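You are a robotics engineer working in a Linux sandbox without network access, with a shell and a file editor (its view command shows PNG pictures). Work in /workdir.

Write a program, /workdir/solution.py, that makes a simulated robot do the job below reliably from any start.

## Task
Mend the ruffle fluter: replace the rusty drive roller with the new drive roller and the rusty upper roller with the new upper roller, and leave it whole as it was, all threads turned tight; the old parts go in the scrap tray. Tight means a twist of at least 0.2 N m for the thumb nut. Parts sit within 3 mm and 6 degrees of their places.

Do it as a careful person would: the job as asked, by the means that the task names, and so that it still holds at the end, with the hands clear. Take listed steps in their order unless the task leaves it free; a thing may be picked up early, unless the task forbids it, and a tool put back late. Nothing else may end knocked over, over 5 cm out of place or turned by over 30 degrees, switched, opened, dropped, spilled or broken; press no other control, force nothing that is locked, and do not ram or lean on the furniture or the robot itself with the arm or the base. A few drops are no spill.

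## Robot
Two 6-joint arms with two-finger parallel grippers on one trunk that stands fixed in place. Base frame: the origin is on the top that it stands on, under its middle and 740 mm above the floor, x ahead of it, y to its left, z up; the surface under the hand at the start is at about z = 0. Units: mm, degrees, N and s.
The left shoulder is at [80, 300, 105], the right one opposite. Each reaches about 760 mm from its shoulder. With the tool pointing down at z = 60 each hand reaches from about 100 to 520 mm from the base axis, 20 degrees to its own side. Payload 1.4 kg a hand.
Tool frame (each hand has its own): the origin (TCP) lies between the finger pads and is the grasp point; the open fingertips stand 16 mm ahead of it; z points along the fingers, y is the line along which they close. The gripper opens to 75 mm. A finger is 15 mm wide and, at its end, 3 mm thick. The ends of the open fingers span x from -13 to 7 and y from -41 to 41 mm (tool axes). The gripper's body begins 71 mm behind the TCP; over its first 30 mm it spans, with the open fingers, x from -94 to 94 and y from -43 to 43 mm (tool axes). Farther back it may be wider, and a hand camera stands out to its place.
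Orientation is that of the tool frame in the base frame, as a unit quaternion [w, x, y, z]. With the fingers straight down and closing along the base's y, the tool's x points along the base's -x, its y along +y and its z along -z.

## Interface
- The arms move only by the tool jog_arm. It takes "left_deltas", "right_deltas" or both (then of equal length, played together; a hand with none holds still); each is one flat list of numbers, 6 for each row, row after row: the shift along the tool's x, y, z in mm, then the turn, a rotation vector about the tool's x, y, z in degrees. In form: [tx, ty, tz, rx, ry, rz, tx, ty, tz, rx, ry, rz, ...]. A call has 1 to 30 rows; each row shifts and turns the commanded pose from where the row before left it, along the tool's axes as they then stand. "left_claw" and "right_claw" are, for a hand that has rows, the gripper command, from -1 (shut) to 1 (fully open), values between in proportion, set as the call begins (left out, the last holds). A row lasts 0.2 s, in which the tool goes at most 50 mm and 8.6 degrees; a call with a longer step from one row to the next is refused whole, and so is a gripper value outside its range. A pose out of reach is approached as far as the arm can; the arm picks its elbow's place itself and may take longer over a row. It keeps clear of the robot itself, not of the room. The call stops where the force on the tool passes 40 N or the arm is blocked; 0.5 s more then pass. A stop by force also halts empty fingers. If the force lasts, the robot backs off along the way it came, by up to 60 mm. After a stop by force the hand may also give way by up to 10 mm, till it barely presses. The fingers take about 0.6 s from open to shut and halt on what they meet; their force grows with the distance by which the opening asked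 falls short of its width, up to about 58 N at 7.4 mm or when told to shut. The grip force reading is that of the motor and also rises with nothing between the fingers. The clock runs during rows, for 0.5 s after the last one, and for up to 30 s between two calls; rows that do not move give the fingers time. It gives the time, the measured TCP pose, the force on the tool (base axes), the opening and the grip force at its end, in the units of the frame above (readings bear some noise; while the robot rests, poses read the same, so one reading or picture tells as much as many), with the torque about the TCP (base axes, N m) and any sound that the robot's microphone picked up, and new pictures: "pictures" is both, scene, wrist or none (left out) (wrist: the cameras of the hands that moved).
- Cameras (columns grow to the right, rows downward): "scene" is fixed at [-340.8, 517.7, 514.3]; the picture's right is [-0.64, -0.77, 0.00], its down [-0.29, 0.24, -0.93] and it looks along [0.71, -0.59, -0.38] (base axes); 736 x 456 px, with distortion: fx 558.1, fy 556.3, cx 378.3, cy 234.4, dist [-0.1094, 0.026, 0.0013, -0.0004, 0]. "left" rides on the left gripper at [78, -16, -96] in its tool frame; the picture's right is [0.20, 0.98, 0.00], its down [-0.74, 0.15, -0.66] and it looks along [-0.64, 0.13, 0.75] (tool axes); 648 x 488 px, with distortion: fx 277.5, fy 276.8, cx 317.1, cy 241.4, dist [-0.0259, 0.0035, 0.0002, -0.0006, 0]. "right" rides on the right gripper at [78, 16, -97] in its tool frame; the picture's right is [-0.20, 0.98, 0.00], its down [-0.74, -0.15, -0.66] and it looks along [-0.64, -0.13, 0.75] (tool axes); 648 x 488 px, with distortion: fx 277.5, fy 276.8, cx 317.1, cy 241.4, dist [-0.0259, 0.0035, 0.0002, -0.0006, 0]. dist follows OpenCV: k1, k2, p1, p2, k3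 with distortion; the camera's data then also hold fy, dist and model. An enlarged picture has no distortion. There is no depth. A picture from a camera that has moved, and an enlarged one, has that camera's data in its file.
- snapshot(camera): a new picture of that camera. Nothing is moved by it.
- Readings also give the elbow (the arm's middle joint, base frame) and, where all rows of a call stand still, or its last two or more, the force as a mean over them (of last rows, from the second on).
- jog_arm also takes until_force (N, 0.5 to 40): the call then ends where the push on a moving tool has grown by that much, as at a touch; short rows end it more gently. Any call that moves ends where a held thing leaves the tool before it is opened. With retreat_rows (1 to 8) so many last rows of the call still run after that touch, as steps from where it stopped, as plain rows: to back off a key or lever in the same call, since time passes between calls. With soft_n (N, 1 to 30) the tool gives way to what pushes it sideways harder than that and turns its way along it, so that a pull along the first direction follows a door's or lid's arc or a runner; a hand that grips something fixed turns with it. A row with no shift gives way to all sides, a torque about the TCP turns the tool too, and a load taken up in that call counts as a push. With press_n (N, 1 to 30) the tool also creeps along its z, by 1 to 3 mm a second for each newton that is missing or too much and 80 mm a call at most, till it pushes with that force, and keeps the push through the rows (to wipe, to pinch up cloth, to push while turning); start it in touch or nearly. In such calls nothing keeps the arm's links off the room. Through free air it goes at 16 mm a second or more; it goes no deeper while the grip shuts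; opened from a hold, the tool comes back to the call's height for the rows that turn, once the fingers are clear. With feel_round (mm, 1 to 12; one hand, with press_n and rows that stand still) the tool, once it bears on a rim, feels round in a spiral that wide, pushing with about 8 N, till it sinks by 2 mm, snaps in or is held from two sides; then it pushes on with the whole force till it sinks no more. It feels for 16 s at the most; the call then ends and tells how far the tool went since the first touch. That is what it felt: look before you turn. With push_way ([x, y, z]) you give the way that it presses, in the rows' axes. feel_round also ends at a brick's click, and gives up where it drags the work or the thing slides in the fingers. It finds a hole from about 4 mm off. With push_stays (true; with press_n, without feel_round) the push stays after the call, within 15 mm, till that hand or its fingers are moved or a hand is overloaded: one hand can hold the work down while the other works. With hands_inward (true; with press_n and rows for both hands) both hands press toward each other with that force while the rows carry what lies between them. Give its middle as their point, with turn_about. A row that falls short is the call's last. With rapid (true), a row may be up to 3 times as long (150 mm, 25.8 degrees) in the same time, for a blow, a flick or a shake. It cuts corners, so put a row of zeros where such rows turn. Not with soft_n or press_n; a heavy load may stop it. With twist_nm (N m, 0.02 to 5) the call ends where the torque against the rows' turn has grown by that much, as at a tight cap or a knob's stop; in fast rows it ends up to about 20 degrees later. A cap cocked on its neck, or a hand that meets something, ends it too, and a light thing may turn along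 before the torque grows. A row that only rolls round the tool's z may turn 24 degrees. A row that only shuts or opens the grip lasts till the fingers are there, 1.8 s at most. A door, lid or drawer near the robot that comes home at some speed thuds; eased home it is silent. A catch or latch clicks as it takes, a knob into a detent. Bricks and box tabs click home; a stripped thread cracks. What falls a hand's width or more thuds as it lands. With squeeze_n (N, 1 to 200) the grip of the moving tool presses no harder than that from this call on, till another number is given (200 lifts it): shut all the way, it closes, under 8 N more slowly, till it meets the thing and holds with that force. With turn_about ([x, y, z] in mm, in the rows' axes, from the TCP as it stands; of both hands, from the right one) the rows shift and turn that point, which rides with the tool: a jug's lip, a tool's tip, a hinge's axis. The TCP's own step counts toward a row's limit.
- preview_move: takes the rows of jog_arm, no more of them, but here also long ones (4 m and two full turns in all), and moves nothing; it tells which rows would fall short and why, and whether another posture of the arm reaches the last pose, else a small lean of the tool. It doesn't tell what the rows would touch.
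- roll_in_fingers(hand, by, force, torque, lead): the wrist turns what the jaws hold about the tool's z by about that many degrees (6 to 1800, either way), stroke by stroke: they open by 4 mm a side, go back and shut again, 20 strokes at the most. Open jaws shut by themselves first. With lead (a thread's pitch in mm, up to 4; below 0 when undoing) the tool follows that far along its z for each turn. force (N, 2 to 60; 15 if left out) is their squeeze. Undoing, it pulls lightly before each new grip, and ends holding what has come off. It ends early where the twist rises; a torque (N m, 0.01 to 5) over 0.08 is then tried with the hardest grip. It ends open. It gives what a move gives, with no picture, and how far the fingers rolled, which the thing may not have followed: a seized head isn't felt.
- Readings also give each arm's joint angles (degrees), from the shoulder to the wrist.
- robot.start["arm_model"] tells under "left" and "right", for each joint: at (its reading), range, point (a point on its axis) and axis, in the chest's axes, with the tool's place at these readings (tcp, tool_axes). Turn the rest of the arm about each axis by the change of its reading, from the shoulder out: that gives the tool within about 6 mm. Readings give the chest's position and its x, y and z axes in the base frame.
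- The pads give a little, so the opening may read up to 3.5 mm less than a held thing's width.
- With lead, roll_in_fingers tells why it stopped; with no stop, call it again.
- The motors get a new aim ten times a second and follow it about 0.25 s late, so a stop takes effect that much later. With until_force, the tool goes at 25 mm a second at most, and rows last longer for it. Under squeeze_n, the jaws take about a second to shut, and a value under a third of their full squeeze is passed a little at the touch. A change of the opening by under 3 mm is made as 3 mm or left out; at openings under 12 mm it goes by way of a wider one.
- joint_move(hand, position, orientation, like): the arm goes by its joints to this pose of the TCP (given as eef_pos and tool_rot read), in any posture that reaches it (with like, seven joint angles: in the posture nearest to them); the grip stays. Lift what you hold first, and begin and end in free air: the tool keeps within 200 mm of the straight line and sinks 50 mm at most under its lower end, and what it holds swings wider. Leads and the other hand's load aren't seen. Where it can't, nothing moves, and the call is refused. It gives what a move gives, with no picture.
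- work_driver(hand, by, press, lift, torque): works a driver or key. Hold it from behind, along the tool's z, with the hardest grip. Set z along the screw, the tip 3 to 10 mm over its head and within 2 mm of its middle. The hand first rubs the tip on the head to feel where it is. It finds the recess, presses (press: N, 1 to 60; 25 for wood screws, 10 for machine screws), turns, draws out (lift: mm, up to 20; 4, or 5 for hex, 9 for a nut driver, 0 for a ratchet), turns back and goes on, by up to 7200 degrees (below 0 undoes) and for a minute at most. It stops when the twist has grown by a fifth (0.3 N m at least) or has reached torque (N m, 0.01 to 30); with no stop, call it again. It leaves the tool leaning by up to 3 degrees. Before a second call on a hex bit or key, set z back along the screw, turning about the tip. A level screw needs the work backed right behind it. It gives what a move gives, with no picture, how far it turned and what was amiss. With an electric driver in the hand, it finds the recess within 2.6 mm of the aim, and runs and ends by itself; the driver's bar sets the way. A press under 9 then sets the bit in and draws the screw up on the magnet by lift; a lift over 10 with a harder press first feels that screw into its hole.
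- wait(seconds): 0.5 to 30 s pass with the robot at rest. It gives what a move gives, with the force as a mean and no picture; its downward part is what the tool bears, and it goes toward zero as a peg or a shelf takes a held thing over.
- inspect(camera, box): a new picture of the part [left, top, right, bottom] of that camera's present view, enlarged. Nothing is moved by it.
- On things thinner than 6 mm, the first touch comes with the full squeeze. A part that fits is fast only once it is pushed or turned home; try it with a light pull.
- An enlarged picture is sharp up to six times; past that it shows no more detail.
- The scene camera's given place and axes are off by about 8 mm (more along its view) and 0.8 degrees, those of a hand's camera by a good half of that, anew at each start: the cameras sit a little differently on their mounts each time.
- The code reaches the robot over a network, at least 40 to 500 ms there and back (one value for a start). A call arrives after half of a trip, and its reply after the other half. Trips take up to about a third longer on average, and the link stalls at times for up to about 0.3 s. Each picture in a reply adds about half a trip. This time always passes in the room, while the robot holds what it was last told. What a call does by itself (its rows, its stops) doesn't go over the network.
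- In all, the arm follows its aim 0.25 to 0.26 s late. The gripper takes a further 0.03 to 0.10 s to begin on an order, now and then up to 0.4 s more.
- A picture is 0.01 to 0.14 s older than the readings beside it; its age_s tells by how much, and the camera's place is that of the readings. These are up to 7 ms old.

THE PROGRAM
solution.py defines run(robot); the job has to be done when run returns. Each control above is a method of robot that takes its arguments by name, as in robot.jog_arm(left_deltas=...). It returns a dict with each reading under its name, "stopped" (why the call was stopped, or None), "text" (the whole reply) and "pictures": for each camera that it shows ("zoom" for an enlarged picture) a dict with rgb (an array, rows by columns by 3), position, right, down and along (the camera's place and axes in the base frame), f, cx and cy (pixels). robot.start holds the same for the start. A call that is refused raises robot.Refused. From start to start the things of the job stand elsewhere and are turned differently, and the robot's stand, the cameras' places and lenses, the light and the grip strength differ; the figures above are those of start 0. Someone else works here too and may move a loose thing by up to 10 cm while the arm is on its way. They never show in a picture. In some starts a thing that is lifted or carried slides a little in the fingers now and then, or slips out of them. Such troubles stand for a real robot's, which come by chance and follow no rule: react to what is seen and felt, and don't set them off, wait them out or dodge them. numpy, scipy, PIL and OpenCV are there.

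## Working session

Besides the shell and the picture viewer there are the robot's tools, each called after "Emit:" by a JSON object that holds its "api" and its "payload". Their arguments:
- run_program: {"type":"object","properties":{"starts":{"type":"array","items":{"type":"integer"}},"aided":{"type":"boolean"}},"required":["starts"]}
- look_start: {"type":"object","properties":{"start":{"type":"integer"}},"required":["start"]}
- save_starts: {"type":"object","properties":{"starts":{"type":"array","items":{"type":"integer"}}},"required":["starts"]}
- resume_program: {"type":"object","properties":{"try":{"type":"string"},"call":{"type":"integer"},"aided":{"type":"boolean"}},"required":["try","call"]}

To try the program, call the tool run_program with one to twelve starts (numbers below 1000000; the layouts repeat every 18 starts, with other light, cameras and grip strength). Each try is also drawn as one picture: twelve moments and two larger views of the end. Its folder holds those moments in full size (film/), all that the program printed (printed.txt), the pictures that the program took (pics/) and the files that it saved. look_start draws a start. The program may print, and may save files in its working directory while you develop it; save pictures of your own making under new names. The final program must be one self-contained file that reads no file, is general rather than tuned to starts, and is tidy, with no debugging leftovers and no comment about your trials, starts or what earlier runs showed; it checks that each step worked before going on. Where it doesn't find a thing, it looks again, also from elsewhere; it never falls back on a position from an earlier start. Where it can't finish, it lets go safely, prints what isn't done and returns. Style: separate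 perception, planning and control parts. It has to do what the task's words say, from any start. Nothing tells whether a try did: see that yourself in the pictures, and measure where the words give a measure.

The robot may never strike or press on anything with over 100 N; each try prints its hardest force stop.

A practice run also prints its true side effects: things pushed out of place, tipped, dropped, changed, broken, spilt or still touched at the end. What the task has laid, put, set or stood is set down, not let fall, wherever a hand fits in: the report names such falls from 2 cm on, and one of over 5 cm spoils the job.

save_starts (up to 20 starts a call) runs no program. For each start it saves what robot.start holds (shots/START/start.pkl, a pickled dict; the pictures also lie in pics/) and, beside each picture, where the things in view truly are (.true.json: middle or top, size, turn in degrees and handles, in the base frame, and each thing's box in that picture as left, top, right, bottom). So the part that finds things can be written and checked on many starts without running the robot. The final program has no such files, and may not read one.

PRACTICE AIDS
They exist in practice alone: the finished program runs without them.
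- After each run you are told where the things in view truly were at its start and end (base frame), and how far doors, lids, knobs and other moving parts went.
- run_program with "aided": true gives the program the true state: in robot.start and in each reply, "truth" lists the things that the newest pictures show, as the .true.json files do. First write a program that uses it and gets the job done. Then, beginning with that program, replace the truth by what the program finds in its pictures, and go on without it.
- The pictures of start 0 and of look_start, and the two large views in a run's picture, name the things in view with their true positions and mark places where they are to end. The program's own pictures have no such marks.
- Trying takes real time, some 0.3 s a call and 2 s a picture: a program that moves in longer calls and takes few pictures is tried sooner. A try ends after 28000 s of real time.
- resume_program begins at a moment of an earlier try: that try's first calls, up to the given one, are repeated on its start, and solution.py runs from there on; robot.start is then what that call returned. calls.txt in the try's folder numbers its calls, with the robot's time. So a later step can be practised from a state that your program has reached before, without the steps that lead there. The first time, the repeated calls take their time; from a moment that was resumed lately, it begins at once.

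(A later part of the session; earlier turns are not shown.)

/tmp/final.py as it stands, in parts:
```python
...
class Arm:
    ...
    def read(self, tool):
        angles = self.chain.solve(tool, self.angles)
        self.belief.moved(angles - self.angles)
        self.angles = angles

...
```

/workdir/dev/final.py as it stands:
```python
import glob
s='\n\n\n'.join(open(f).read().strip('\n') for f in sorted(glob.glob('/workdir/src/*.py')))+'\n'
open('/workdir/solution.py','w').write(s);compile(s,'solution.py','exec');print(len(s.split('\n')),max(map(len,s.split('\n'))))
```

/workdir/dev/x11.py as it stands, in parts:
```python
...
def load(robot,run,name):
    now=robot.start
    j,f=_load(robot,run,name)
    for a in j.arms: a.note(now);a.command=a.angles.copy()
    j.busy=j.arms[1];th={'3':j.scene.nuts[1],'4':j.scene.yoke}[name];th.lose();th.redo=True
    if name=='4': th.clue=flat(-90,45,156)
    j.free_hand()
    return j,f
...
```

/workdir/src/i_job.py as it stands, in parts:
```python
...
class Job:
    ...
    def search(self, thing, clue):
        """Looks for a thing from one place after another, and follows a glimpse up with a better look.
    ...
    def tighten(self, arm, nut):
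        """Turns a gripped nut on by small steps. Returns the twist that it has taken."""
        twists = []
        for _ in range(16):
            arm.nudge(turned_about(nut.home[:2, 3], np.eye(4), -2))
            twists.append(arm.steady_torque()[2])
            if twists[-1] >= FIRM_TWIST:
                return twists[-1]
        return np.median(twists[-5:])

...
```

View /tmp/sheet.png

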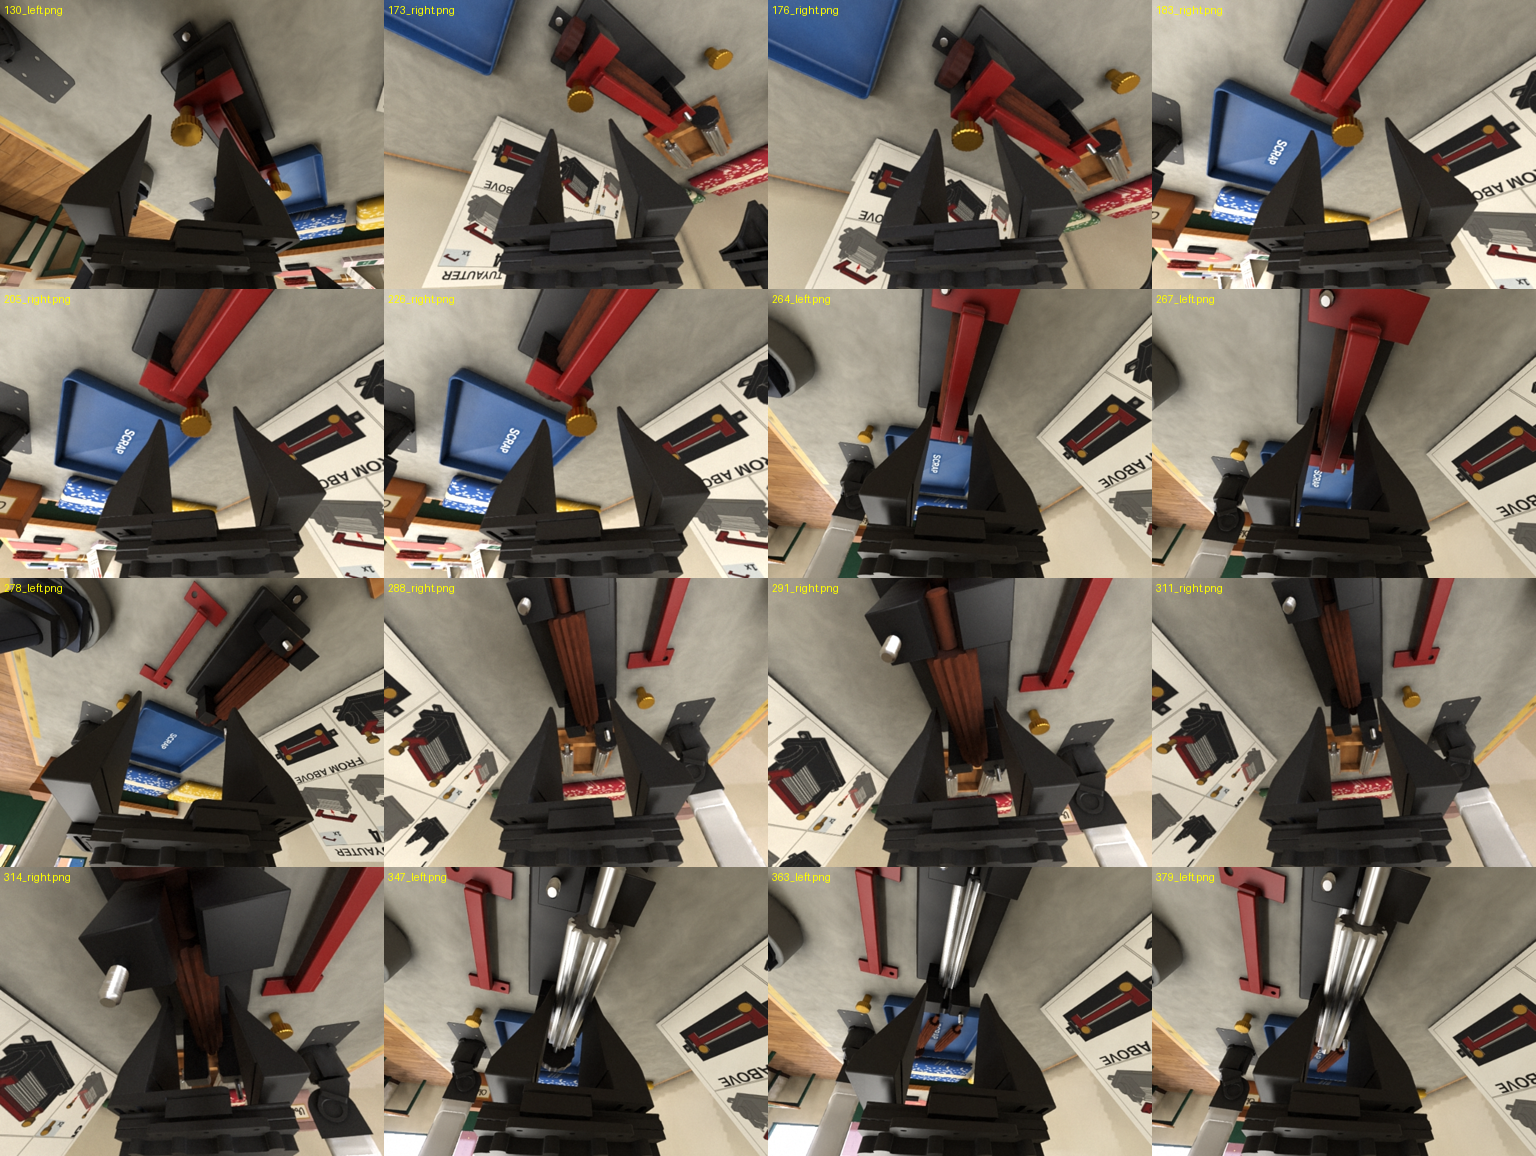

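```bash
cd /workdir; cat dev/debug.py | head -80; ls runs/*/log.txt | wc -l; ls runs/036_start111; grep -i -m5 "twist" runs/036_start111/log.txt | cut -c1-250
```

```text
# ---- development hooks
import pickle as _pk, os as _os, time as _time
_LOG=open('log.txt','w')
np.set_printoptions(suppress=True,linewidth=200,precision=2)
class Spy:
    def __init__(s,robot): s._r=robot;s.start=robot.start;s.Refused=robot.Refused;s.n=0;s.last=robot.start
    def __getattr__(s,name):
        f=getattr(s._r,name)
        def call(**kw):
            o=f(**kw);s.n+=1;_rec(s.n,name,kw,o)
            if 'truth' in o: s.truth=o['truth']
            if name not in('snapshot','inspect'):
                s.last=o;h='left' if 'left_deltas' in kw or kw.get('hand')=='left' else 'right'
                extra=[l for l in o['text'].split('\n') if not l.startswith(('left_','right_','chest','time_s')) and 'joints allow' not in l]
                k={a:(b if 'deltas' not in a else (len(b)//6,np.reshape(b,(-1,6)).sum(0).round(1).tolist())) for a,b in kw.items()}
                log(f"  #{s.n} t{o.get('time_s')} {name} {k} -> p{o.get(h+'_eef_pos')} F{o.get(h+'_contact_force')} M{o.get(h+'_ft_torque')} op{o.get(h+'_opening')} g{o.get(h+'_gripper_force')} {o['stopped'] or ''} {' | '.join(extra)}")
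            else: s.pic=next(iter(o['pictures'].values()))
            return o
        return call
def _rec(n,name,kw,o):
    _os.makedirs('rec',exist_ok=True);o=dict(o)
    if o.get('pictures'): o['pictures']={k:{**p,'rgb':cv2.imencode('.jpg',np.asarray(p['rgb']),[1,97,cv2.IMWRITE_JPEG_SAMPLING_FACTOR,cv2.IMWRITE_JPEG_SAMPLING_FACTOR_444])[1]} for k,p in o['pictures'].items()}
    _pk.dump((name,kw,o),open(f'rec/{n:04d}.pkl','wb'))
def _enc(o,seen):
    if isinstance(o,Spy): return ('@robot',)
    if isinstance(o,tuple) and hasattr(o,'_fields'): return ('@nt',type(o).__name__,[_enc(x,seen) for x in o])
    if isinstance(o,(list,tuple)): return ('@seq',type(o).__name__,[_enc(x,seen) for x in o])
    if isinstance(o,dict): return ('@dict',[(_enc(k,seen),_enc(v,seen)) for k,v in o.items()])
    if type(o).__module__==Spy.__module__ and hasattr(o,'__dict__'):
        if id(o) in seen: return ('@ref',id(o))
        seen.add(id(o));return ('@obj',id(o),type(o).__name__,[(k,_enc(v,seen)) for k,v in o.__dict__.items()])
    return ('@raw',o)
def _dec(e,robot,seen):
    k=e[0]
    if k=='@robot': return robot
    if k=='@nt': return globals()[e[1]](*[_dec(x,robot,seen) for x in e[2]])
    if k=='@seq': return {'list':list,'tuple':tuple}[e[1]](_dec(x,robot,seen) for x in e[2])
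    if k=='@dict': return {_dec(a,robot,seen):_dec(v,robot,seen) for a,v in e[1]}
    if k=='@ref': return seen[e[1]]
    if k=='@obj':
        o=seen[e[1]]=object.__new__(globals()[e[2]])
        for a,v in e[3]: o.__dict__[a]=_dec(v,robot,seen)
        return o
    return e[1]
def save(robot,name,state):
    _os.makedirs('ck',exist_ok=True);log(f'CHECKPOINT {name} call {robot.n}')
    _pk.dump((robot.n,robot.start,_N[0],_enc(state,set())),open(f'ck/{name}.pkl','wb'))
def load(robot,run,name):
    robot.n,robot.start,_N[0],e=_pk.load(open(f'/workdir/runs/{run}/ck/{name}.pkl','rb'));return _dec(e,robot,{})
def log(*a): print(*a,file=_LOG,flush=True)
_match=match;_edges_of=edges_of;_N=[0]
def edges_of(view,solids,others=()):
    f=_edges_of(view,solids,others);f.args=([tuple(s) for s in solids],[tuple(s) for s in others]);return f
def match(view,edges_at,prior,cov):
    t=_time.time();m=_match(view,edges_at,prior,cov);_N[0]+=1;_os.makedirs('fits',exist_ok=True)
    log(f'  fit{_N[0]} score {m.score:.2f} n{m.count} f{view.focal:.0f} d{twist_of(inverse(prior)@m.pose).round(1)} sd{np.sqrt(np.diag(m.covariance)).round(1)} {_time.time()-t:.1f}s')
    im=((view.rgb/255.)**.7*255).astype(np.uint8)
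    for p in edges_at(m.pose).pixels: cv2.circle(im,tuple((p*8).astype(int)),8,(0,255,255),-1,cv2.LINE_AA,3)
    cv2.imwrite(f'fits/{_N[0]:03d}.jpg',im[...,::-1])
    if hasattr(edges_at,'args'):
        _pk.dump(dict(png=cv2.imencode('.png',view.rgb)[1],free=cv2.imencode('.png',view.free)[1],f=view.focal,c=view.centre,args=edges_at.args,prior=prior,cov=cov,found=tuple(m)),open(f'fits/{_N[0]:03d}.pkl','wb'))
    return m
70
calls.txt
ck
film
film.png
fits
log.txt
pics
printed.txt
rec
solution.py
  #441 t684.9 jog_arm {'rapid': True, 'twist_nm': 0.2, 'left_deltas': (7, [0.3, -8.4, -6.3, 8.7, 0.0, 90.1])} -> p[282.4, 11.3, 141.5] F[4.1, -5.5, 4.7] M[0.08, 0.0, 0.07] op24.6 g56.1  
  #446 t694.6 jog_arm {'rapid': True, 'twist_nm': 0.2, 'left_deltas': (13, [8.1, -8.2, 7.0, 19.3, 1.1, 179.6])} -> p[283.5, 13.1, 142.2] F[2.5, -3.5, 2.4] M[0.01, 0.08, 0.09] op24.6 g56.2  
  #450 t703.8 jog_arm {'rapid': True, 'twist_nm': 0.2, 'left_deltas': (13, [6.0, -11.7, 7.0, 20.4, 0.7, 180.3])} -> p[283.3, 12.8, 141.7] F[2.4, -2.7, 2.7] M[-0.21, -0.08, 0.1] op24.6 g55.6  
  #457 t715.0 jog_arm {'rapid': True, 'twist_nm': 0.2, 'left_deltas': (13, [7.7, -12.7, 3.8, 20.4, 1.0, 180.3])} -> p[283.4, 13.3, 141.8] F[7.5, -7.8, 4.1] M[0.29, 0.31, 0.06] op24.6 g55.5  
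  #461 t724.9 jog_arm {'rapid': True, 'twist_nm': 0.2, 'left_deltas': (13, [5.9, -13.4, 3.8, 20.3, 1.0, 180.3])} -> p[284.5, 13.7, 141.3] F[6.2, -6.2, 5.5] M[0.06, -0.08, 0.08] op24.6 g55.8  
```

```bash
cd /workdir; cat > dev/tw.py <<'E'
import glob,re,numpy as np
free=[];traces=[]
for f in sorted(glob.glob('runs/*/log.txt')):
    run=f.split('/')[1]
    if int(run[:3])<25: continue
    L=[l for l in open(f) if l.startswith('  #')]
    cur=[];last=None;hand=None
    for i,l in enumerate(L):
        M=re.search(r'M\[([^\]]*)\]',l)
        if not M: continue
        m=[float(x) for x in M.group(1).split(',')]
        g=float(re.search(r' g([\d.]+)',l).group(1))
        if "'twist_nm'" in l and len(l.split(' g')[-1].split())==1: free.append((run,m[2]))
        if ' wait ' in l and i and re.search(r"_deltas': \(1, ",L[i-1]) and abs(float(re.search(r"_deltas': \(1, \[([^\]]*)\]",L[i-1]).group(1).split(',')[5])-2)<0.4:
            hand='left' if 'left_deltas' in L[i-1] else 'right'
            Mp=re.search(r'M\[([^\]]*)\]',L[i-1]);gp=float(re.search(r' g([\d.]+)',L[i-1]).group(1))
            cur.append(float(Mp.group(1).split(',')[2]));G=gp
        elif not re.search(r"_deltas': \(1, ",l) or 'claw' in l:
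            if cur: traces.append((run,hand,G,cur));cur=[]
fr=np.array([x for _,x in free]);print('free',len(fr),np.percentile(fr,[5,25,50,75,95]))
print(len(traces),'traces; lengths',np.bincount([len(t[3]) for t in traces]))
for r,h,G,c in traces:
    if len(c)>=11: print(r,h,G,' '.join('%.2f'%x for x in c))
E
python3 dev/tw.py
```

```text
free 1280 [0.05 0.07 0.09 0.11 0.13]
104 traces; lengths [ 0  0  1  0  0  3  2  7  8 17 10  6  9 12  9 12  8]
029_start50 right 53.7 0.12 0.21 0.25 0.29 0.32 0.35 0.34 0.40 0.49 0.42 0.44 0.64
029_start54 right 58.3 0.18 0.31 0.32 0.39 0.45 0.42 0.28 0.41 0.36 0.45 0.48 0.40 0.49
029_start54 right 57.2 0.18 0.29 0.30 0.29 0.38 0.36 0.38 0.42 0.48 0.44 0.38 0.42 0.46 0.45
029_start61 left 51.5 0.21 0.25 0.34 0.34 0.37 0.40 0.46 0.34 0.38 0.35 0.35 0.33 0.46 0.41 0.48
029_start61 left 50.7 0.16 0.34 0.29 0.28 0.33 0.38 0.37 0.42 0.54 0.50 0.51
029_start64 right 50.0 0.17 0.26 0.38 0.31 0.41 0.39 0.36 0.40 0.39 0.44 0.39 0.46 0.47
030_start49 left 54.0 0.17 0.27 0.38 0.46 0.40 0.41 0.51 0.40 0.52 0.42 0.40 0.42 0.41
030_start49 left 54.1 0.16 0.18 0.20 0.34 0.33 0.37 0.29 0.40 0.42 0.39 0.50 0.48 0.54
030_start55 right 53.0 0.14 0.25 0.36 0.34 0.37 0.41 0.39 0.45 0.42 0.47 0.50
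030_start58 left 51.9 0.12 0.27 0.31 0.32 0.38 0.39 0.32 0.35 0.37 0.37 0.38 0.40 0.47 0.49
030_start58 right 52.0 0.24 0.28 0.47 0.38 0.35 0.57 0.47 0.44 0.44 0.45 0.51 0.41 0.43 0.47
030_start59 left 57.8 0.09 0.24 0.17 0.23 0.29 0.29 0.28 0.37 0.41 0.41 0.47 0.45
030_start59 right 57.5 0.20 0.36 0.31 0.34 0.44 0.40 0.44 0.46 0.52 0.48 0.41 0.35 0.43 0.46 0.53 0.54
030_start75 left 56.0 0.21 0.22 0.38 0.45 0.48 0.40 0.44 0.41 0.40 0.47 0.43 0.50
031_start77 left 58.1 0.18 0.17 0.22 0.25 0.36 0.30 0.39 0.36 0.39 0.59 0.54
031_start77 right 57.9 0.15 0.28 0.34 0.41 0.33 0.54 0.43 0.44 0.45 0.40 0.38 0.38 0.39 0.49 0.50
031_start78 left 59.5 0.19 0.29 0.32 0.44 0.40 0.45 0.38 0.49 0.46 0.42 0.54
031_start80 left 50.3 0.20 0.20 0.25 0.24 0.42 0.42 0.34 0.48 0.37 0.42 0.37 0.35 0.34 0.45 0.39 0.47
031_start80 left 50.2 0.21 0.33 0.16 0.31 0.36 0.48 0.40 0.31 0.36 0.36 0.39 0.43 0.49
031_start81 left 54.0 0.14 0.20 0.18 0.31 0.36 0.39 0.40 0.39 0.43 0.40 0.57 0.49
031_start82 left 50.3 0.15 0.25 0.33 0.27 0.31 0.43 0.42 0.45 0.36 0.34 0.36 0.42 0.41
031_start82 left 50.0 0.26 0.31 0.30 0.35 0.51 0.42 0.47 0.44 0.45 0.46 0.48
031_start83 right 52.0 0.16 0.26 0.26 0.30 0.29 0.41 0.44 0.45 0.37 0.43 0.37 0.44 0.52
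031_start84 left 50.1 0.16 0.24 0.29 0.30 0.44 0.48 0.35 0.31 0.31 0.37 0.46 0.47 0.47
031_start85 left 54.1 0.11 0.27 0.35 0.32 0.26 0.41 0.38 0.41 0.41 0.43 0.51 0.51
031_start87 left 52.3 0.12 0.30 0.31 0.36 0.40 0.43 0.44 0.38 0.53 0.42 0.41 0.46 0.47
031_start87 right 51.8 0.18 0.20 0.23 0.28 0.32 0.37 0.50 0.40 0.35 0.39 0.44 0.42 0.48 0.56
032_start88 left 54.1 0.14 0.23 0.23 0.20 0.25 0.27 0.33 0.37 0.33 0.41 0.38 0.50 0.45 0.45 0.47 0.46
032_start88 right 54.1 0.06 0.07 0.06 0.05 0.05 0.05 0.04 0.03 0.12 0.10 0.03 0.07 0.02 0.04 0.08 0.08
032_start88 right 54.1 -0.06 0.04 0.05 0.03 0.05 0.05 0.03 0.02 0.02 0.01 0.05 0.11 0.03 0.04 0.08 0.06
032_start88 right 53.9 0.27 0.42 0.41 0.05 0.07 0.02 0.06 0.08 0.09 0.09 0.10 0.07 0.09 0.11 0.12 0.10
032_start88 right 54.2 0.20 0.28 0.30 0.48 0.41 0.38 0.38 0.33 0.34 0.34 0.44 0.46 0.49
032_start89 left 49.8 0.20 0.28 0.32 0.32 0.35 0.38 0.48 0.38 0.36 0.35 0.39 0.45 0.46 0.46 0.55
032_start91 left 53.0 0.20 0.27 0.28 0.34 0.35 0.36 0.36 0.50 0.48 0.46 0.55
032_start91 right 53.0 0.15 0.30 0.37 0.40 0.36 0.37 0.34 0.40 0.45 0.42 0.61 0.48
032_start94 left 52.3 0.18 0.24 0.32 0.36 0.40 0.53 0.40 0.40 0.36 0.36 0.37 0.36 0.41 0.49 0.49
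032_start94 right 52.7 0.24 0.26 0.28 0.29 0.37 0.38 0.41 0.36 0.34 0.35 0.41 0.44 0.46
032_start95 left 57.6 0.14 0.17 0.15 0.18 0.21 0.25 0.27 0.28 0.30 0.31 0.38 0.37 0.35 0.41 0.44 0.45
032_start97 right 51.3 0.21 0.38 0.32 0.39 0.39 0.37 0.35 0.36 0.34 0.37 0.43 0.51
032_start98 right 49.8 0.20 0.28 0.32 0.30 0.45 0.39 0.48 0.47 0.44 0.42 0.39 0.36 0.42 0.44 0.48
032_start99 left 54.3 0.17 0.27 0.35 0.32 0.40 0.43 0.40 0.39 0.36 0.38 0.47 0.49 0.50 0.60
034_start88 left 54.1 0.19 0.25 0.37 0.34 0.45 0.45 0.47 0.53 0.39 0.41 0.41 0.40 0.43 0.39 0.41
035_start93 left 55.8 0.21 0.30 0.33 0.33 0.44 0.47 0.48 0.40 0.44 0.46 0.46 0.40 0.42 0.51
036_start101 left 52.4 0.08 0.18 0.23 0.20 0.30 0.25 0.33 0.36 0.37 0.35 0.34 0.38 0.40 0.51 0.53
036_start102 left 49.7 0.11 0.31 0.25 0.41 0.33 0.33 0.42 0.42 0.48 0.49 0.35 0.37 0.37 0.39 0.45 0.54
036_start103 left 54.1 0.18 0.29 0.31 0.32 0.34 0.41 0.52 0.43 0.49 0.42 0.40 0.35 0.52 0.44 0.49
036_start104 right 53.3 0.20 0.29 0.30 0.28 0.40 0.33 0.42 0.42 0.44 0.37 0.39 0.40 0.51 0.44 0.60
036_start105 left 52.0 0.18 0.26 0.31 0.33 0.51 0.43 0.58 0.44 0.43 0.43 0.43 0.37 0.43 0.44 0.49
036_start105 right 51.9 0.19 0.25 0.22 0.31 0.33 0.35 0.37 0.33 0.36 0.53 0.45 0.46 0.48 0.49
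036_start106 left 54.6 0.12 0.39 0.28 0.38 0.49 0.40 0.55 0.42 0.36 0.39 0.34 0.39
036_start107 left 50.0 0.20 0.27 0.31 0.32 0.49 0.39 0.56 0.36 0.39 0.35 0.37 0.41 0.44 0.46
036_start107 right 50.2 0.23 0.39 0.31 0.37 0.44 0.56 0.42 0.44 0.50 0.36 0.34 0.48 0.40 0.59
036_start109 right 53.2 0.25 0.27 0.40 0.37 0.41 0.48 0.47 0.43 0.40 0.44 0.35 0.47 0.47
037_start100 left 50.0 0.06 0.26 0.43 0.33 0.48 0.36 0.43 0.42 0.42 0.42 0.41 0.40 0.37 0.44 0.47
044_start100 left 49.6 0.12 0.24 0.39 0.28 0.34 0.36 0.55 0.44 0.42 0.41 0.42 0.38 0.40 0.59 0.58
044_start100 right 50.3 0.19 0.33 0.37 0.35 0.33 0.33 0.50 0.33 0.40 0.42 0.48 0.49
```

```bash
cd /workdir; cat > dev/tw2.py <<'E'
import glob,re,pickle,numpy as np
out=[]
for f in sorted(glob.glob('runs/*/log.txt')):
    run=f.split('/')[1]
    if int(run[:3])<29: continue
    L=[l for l in open(f) if l.startswith('  #')]
    cur=[]
    for i,l in enumerate(L):
        m=re.search(r"(left|right)_deltas': \(1, \[([^\]]*)\]",L[i-1]) if i else None
        if ' wait ' in l and m and abs(float(m.group(2).split(',')[5])-2)<0.4:
            n=int(l.split()[0][1:])
            try: o=pickle.load(open(f'runs/{run}/rec/{n:04d}.pkl','rb'))[2]
            except Exception as e: continue
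            cur.append(o[m.group(1)+'_ft_torque'][2]);G=o[m.group(1)+'_gripper_force']
        elif not re.search(r"_deltas': \(1, ",l) or 'claw' in l:
            if cur: out.append((run,G,cur));cur=[]
print(len(out))
first=[next((i+1 for i,x in enumerate(c) if x>=0.42),99) for _,_,c in out]
print(np.unique(first,return_counts=True))
for (r,G,c),k in zip(out,first):
    if k>=12 and len(c)>8: print(r,G,' '.join('%.2f'%x for x in c))
E
python3 dev/tw2.py
```

```text
104
(array([ 2,  5,  6,  7,  8,  9, 10, 11, 12, 13, 14, 15, 16, 99]), array([ 1,  3,  2,  7,  8, 17, 10,  6,  9, 12,  9, 12,  3,  5]))
029_start50 53.0 0.14 0.20 0.23 0.28 0.25 0.28 0.29 0.34 0.35 0.39 0.39 0.43
029_start54 57.5 0.16 0.22 0.27 0.33 0.32 0.36 0.32 0.33 0.34 0.35 0.35 0.41 0.43
029_start54 57.7 0.16 0.26 0.21 0.27 0.33 0.32 0.35 0.33 0.39 0.40 0.35 0.40 0.37 0.44
029_start61 51.3 0.18 0.20 0.27 0.26 0.30 0.34 0.35 0.33 0.35 0.30 0.28 0.32 0.33 0.40 0.43
029_start64 50.0 0.18 0.22 0.26 0.26 0.33 0.31 0.33 0.30 0.34 0.34 0.35 0.33 0.42
030_start49 54.6 0.15 0.22 0.26 0.25 0.33 0.31 0.36 0.37 0.40 0.36 0.30 0.37 0.42
030_start49 54.0 0.17 0.21 0.15 0.25 0.26 0.30 0.26 0.35 0.36 0.40 0.41 0.41 0.44
030_start58 51.9 0.09 0.19 0.27 0.23 0.30 0.37 0.34 0.33 0.34 0.36 0.32 0.35 0.40 0.44
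030_start58 51.9 0.20 0.26 0.26 0.33 0.32 0.38 0.40 0.40 0.40 0.35 0.34 0.37 0.38 0.44
030_start59 57.4 0.14 0.18 0.18 0.21 0.25 0.21 0.26 0.31 0.37 0.39 0.40 0.43
030_start59 58.1 0.18 0.25 0.25 0.29 0.35 0.34 0.40 0.39 0.41 0.37 0.40 0.32 0.36 0.41 0.40 0.47
030_start75 55.9 0.20 0.22 0.29 0.30 0.34 0.34 0.40 0.34 0.35 0.39 0.40 0.42
031_start77 58.3 0.19 0.23 0.25 0.34 0.30 0.40 0.39 0.38 0.39 0.37 0.36 0.31 0.36 0.41 0.46
031_start80 50.0 0.15 0.19 0.22 0.22 0.28 0.25 0.32 0.32 0.36 0.38 0.33 0.30 0.33 0.36 0.34 0.41
031_start80 50.2 0.18 0.25 0.26 0.28 0.30 0.35 0.31 0.31 0.31 0.35 0.34 0.35 0.42
031_start81 54.3 0.13 0.23 0.21 0.29 0.30 0.35 0.32 0.37 0.37 0.36 0.35 0.43
031_start82 49.6 0.20 0.25 0.28 0.28 0.34 0.32 0.33 0.33 0.32 0.30 0.32 0.38 0.43
031_start83 51.8 0.11 0.22 0.24 0.24 0.29 0.31 0.37 0.39 0.31 0.31 0.36 0.40 0.43
031_start84 50.2 0.16 0.21 0.24 0.27 0.26 0.28 0.28 0.30 0.32 0.37 0.34 0.41 0.47
031_start85 54.1 0.12 0.28 0.26 0.28 0.24 0.31 0.29 0.30 0.37 0.40 0.41 0.45
031_start87 52.1 0.10 0.28 0.28 0.31 0.31 0.36 0.36 0.34 0.38 0.35 0.38 0.37 0.44
031_start87 51.8 0.18 0.20 0.21 0.31 0.28 0.30 0.33 0.32 0.31 0.33 0.37 0.36 0.38 0.45
032_start88 53.8 0.16 0.19 0.15 0.20 0.19 0.21 0.23 0.24 0.28 0.24 0.25 0.34 0.35 0.39 0.37 0.34
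032_start88 54.1 0.04 0.01 0.07 0.06 0.08 0.07 0.08 0.05 0.07 0.07 0.09 0.05 0.05 0.08 0.04 0.06
032_start88 54.1 0.04 0.04 0.08 0.09 0.05 0.08 0.06 0.05 0.05 0.05 0.04 0.03 0.05 0.05 0.07 0.08
032_start88 53.8 0.15 0.27 0.27 0.11 0.09 0.08 0.11 0.05 0.07 0.09 0.09 0.10 0.06 0.08 0.06 0.06
032_start88 53.8 0.16 0.21 0.29 0.26 0.29 0.32 0.39 0.33 0.31 0.26 0.33 0.41 0.42
032_start89 50.3 0.16 0.23 0.27 0.30 0.32 0.35 0.35 0.36 0.31 0.38 0.33 0.37 0.41 0.41 0.48
032_start91 52.6 0.13 0.21 0.28 0.29 0.27 0.29 0.31 0.31 0.34 0.37 0.41 0.43
032_start94 52.1 0.18 0.26 0.30 0.32 0.37 0.38 0.38 0.37 0.31 0.36 0.32 0.34 0.37 0.41 0.51
032_start94 51.7 0.21 0.23 0.26 0.29 0.28 0.35 0.34 0.33 0.33 0.33 0.37 0.39 0.43
032_start95 57.3 0.12 0.17 0.13 0.14 0.17 0.17 0.23 0.24 0.28 0.29 0.35 0.31 0.32 0.34 0.37 0.44
032_start97 50.6 0.16 0.27 0.26 0.30 0.32 0.34 0.30 0.36 0.33 0.27 0.34 0.42
032_start98 49.9 0.20 0.28 0.30 0.31 0.34 0.33 0.38 0.37 0.39 0.38 0.33 0.39 0.37 0.36 0.43
032_start99 54.3 0.21 0.25 0.29 0.31 0.34 0.35 0.33 0.33 0.32 0.30 0.34 0.40 0.40 0.46
034_start88 54.3 0.21 0.29 0.33 0.26 0.38 0.39 0.40 0.38 0.36 0.39 0.36 0.34 0.37 0.39 0.43
035_start93 56.1 0.22 0.24 0.30 0.30 0.36 0.38 0.39 0.39 0.41 0.36 0.32 0.33 0.35 0.43
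036_start101 51.8 0.07 0.16 0.23 0.26 0.24 0.24 0.31 0.35 0.28 0.33 0.35 0.33 0.38 0.36 0.44
036_start102 49.9 0.13 0.25 0.28 0.30 0.33 0.33 0.38 0.33 0.36 0.37 0.32 0.34 0.35 0.34 0.39 0.47
036_start103 53.9 0.17 0.23 0.27 0.30 0.32 0.30 0.39 0.39 0.38 0.37 0.34 0.30 0.37 0.41 0.43
036_start104 53.1 0.16 0.23 0.29 0.34 0.33 0.32 0.31 0.35 0.36 0.34 0.33 0.32 0.41 0.38 0.45
036_start105 52.2 0.13 0.23 0.25 0.32 0.33 0.39 0.40 0.34 0.40 0.35 0.39 0.38 0.39 0.40 0.44
036_start105 51.7 0.19 0.18 0.18 0.23 0.29 0.30 0.33 0.27 0.30 0.34 0.36 0.37 0.40 0.48
036_start106 54.1 0.14 0.29 0.29 0.30 0.31 0.34 0.41 0.35 0.32 0.33 0.29 0.42
036_start107 50.0 0.17 0.25 0.28 0.29 0.34 0.36 0.41 0.35 0.32 0.33 0.32 0.34 0.39 0.43
036_start107 50.2 0.20 0.26 0.26 0.32 0.32 0.35 0.35 0.36 0.35 0.34 0.34 0.38 0.38 0.46
036_start109 53.0 0.22 0.27 0.31 0.35 0.35 0.36 0.41 0.38 0.36 0.31 0.35 0.36 0.42
037_start100 49.9 0.08 0.24 0.26 0.26 0.32 0.33 0.35 0.39 0.35 0.34 0.35 0.33 0.33 0.40 0.47
044_start100 50.4 0.12 0.22 0.28 0.26 0.31 0.34 0.38 0.34 0.34 0.34 0.32 0.32 0.35 0.35 0.43
044_start100 50.1 0.21 0.24 0.27 0.29 0.32 0.28 0.34 0.31 0.36 0.38 0.39 0.43
```

```bash
cd /workdir; grep -n -A22 "^def stroke_limits" solution.py; python3 - <<'E'
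import glob,re,numpy as np
sw=[]
for f in sorted(glob.glob('/workdir/runs/0[34]*/log.txt')):
    L=[l for l in open(f) if "'twist_nm'" in l]
    a=[float(re.search(r"_deltas': \(\d+, \[([^\]]*)\]",l).group(1).split(',')[5]) for l in L]
    if len(a)>10: sw.append(np.median(a))
print(np.round(sorted(sw))[:12],len(sw))
E
```

```text
1208:def stroke_limits(arm, axis, tool):
1209-    """How far, clockwise and anticlockwise, the tool can swing about a stud."""
1210-    limits = []
1211-    for way in (-1, 1):
1212-        degrees = 30
1213-        while degrees < 90 and arm.reaches(turned_about(axis, tool, way * (degrees + 10), 6), 4):
1214-            degrees += 10
1215-        limits.append(way * degrees)
1216-    return limits
1217-
1218-
1219-def tipping_path(yoke, tool):
1220-    """Tool poses that tip the yoke from its end onto its feet.
1221-
1222-    It swivels in the fingers; these begin to come upright once it is so aslant that it cannot swing along.
1223-    """
1224-    standing, pads, path = yoke.foot_up(yoke.pose), pose((-6, 0, 0)), []
1225-    pinched = (inverse(standing) @ tool @ pads)[:3, 3]
1226-    for angle in np.linspace(0, 84, 25):
1227-        point = apply(yoke.tipped(standing, -angle), pinched) - (0, 0, np.interp(angle, (20, 84), (4, 0)))
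1228-        righting = turn(np.interp(angle, (28, 84), (0, lean_of(tool) - 10)) * standing[:3, 0])
1229-        path.append(pose(point, righting @ tool[:3, :3]) @ inverse(pads))
1230-    return path
[ 66.  66.  85.  94. 103. 104. 138. 140. 140. 140. 140. 149.] 43
```

```bash
cd /workdir; python3 - <<'E'
p='src/i_job.py'
s=open(p).read()
a='''        twists = []
        for _ in range(16):
'''
assert s.count(a)==1
open(p,'w').write(s.replace(a,a.replace('16','22')))
E
python3 dev/final.py; diff final_v2.py solution.py; python3 -m py_compile solution.py && cp solution.py final_v3.py
```

```text
2154 119
2028c2028
<         for _ in range(16):
---
>         for _ in range(22):
```

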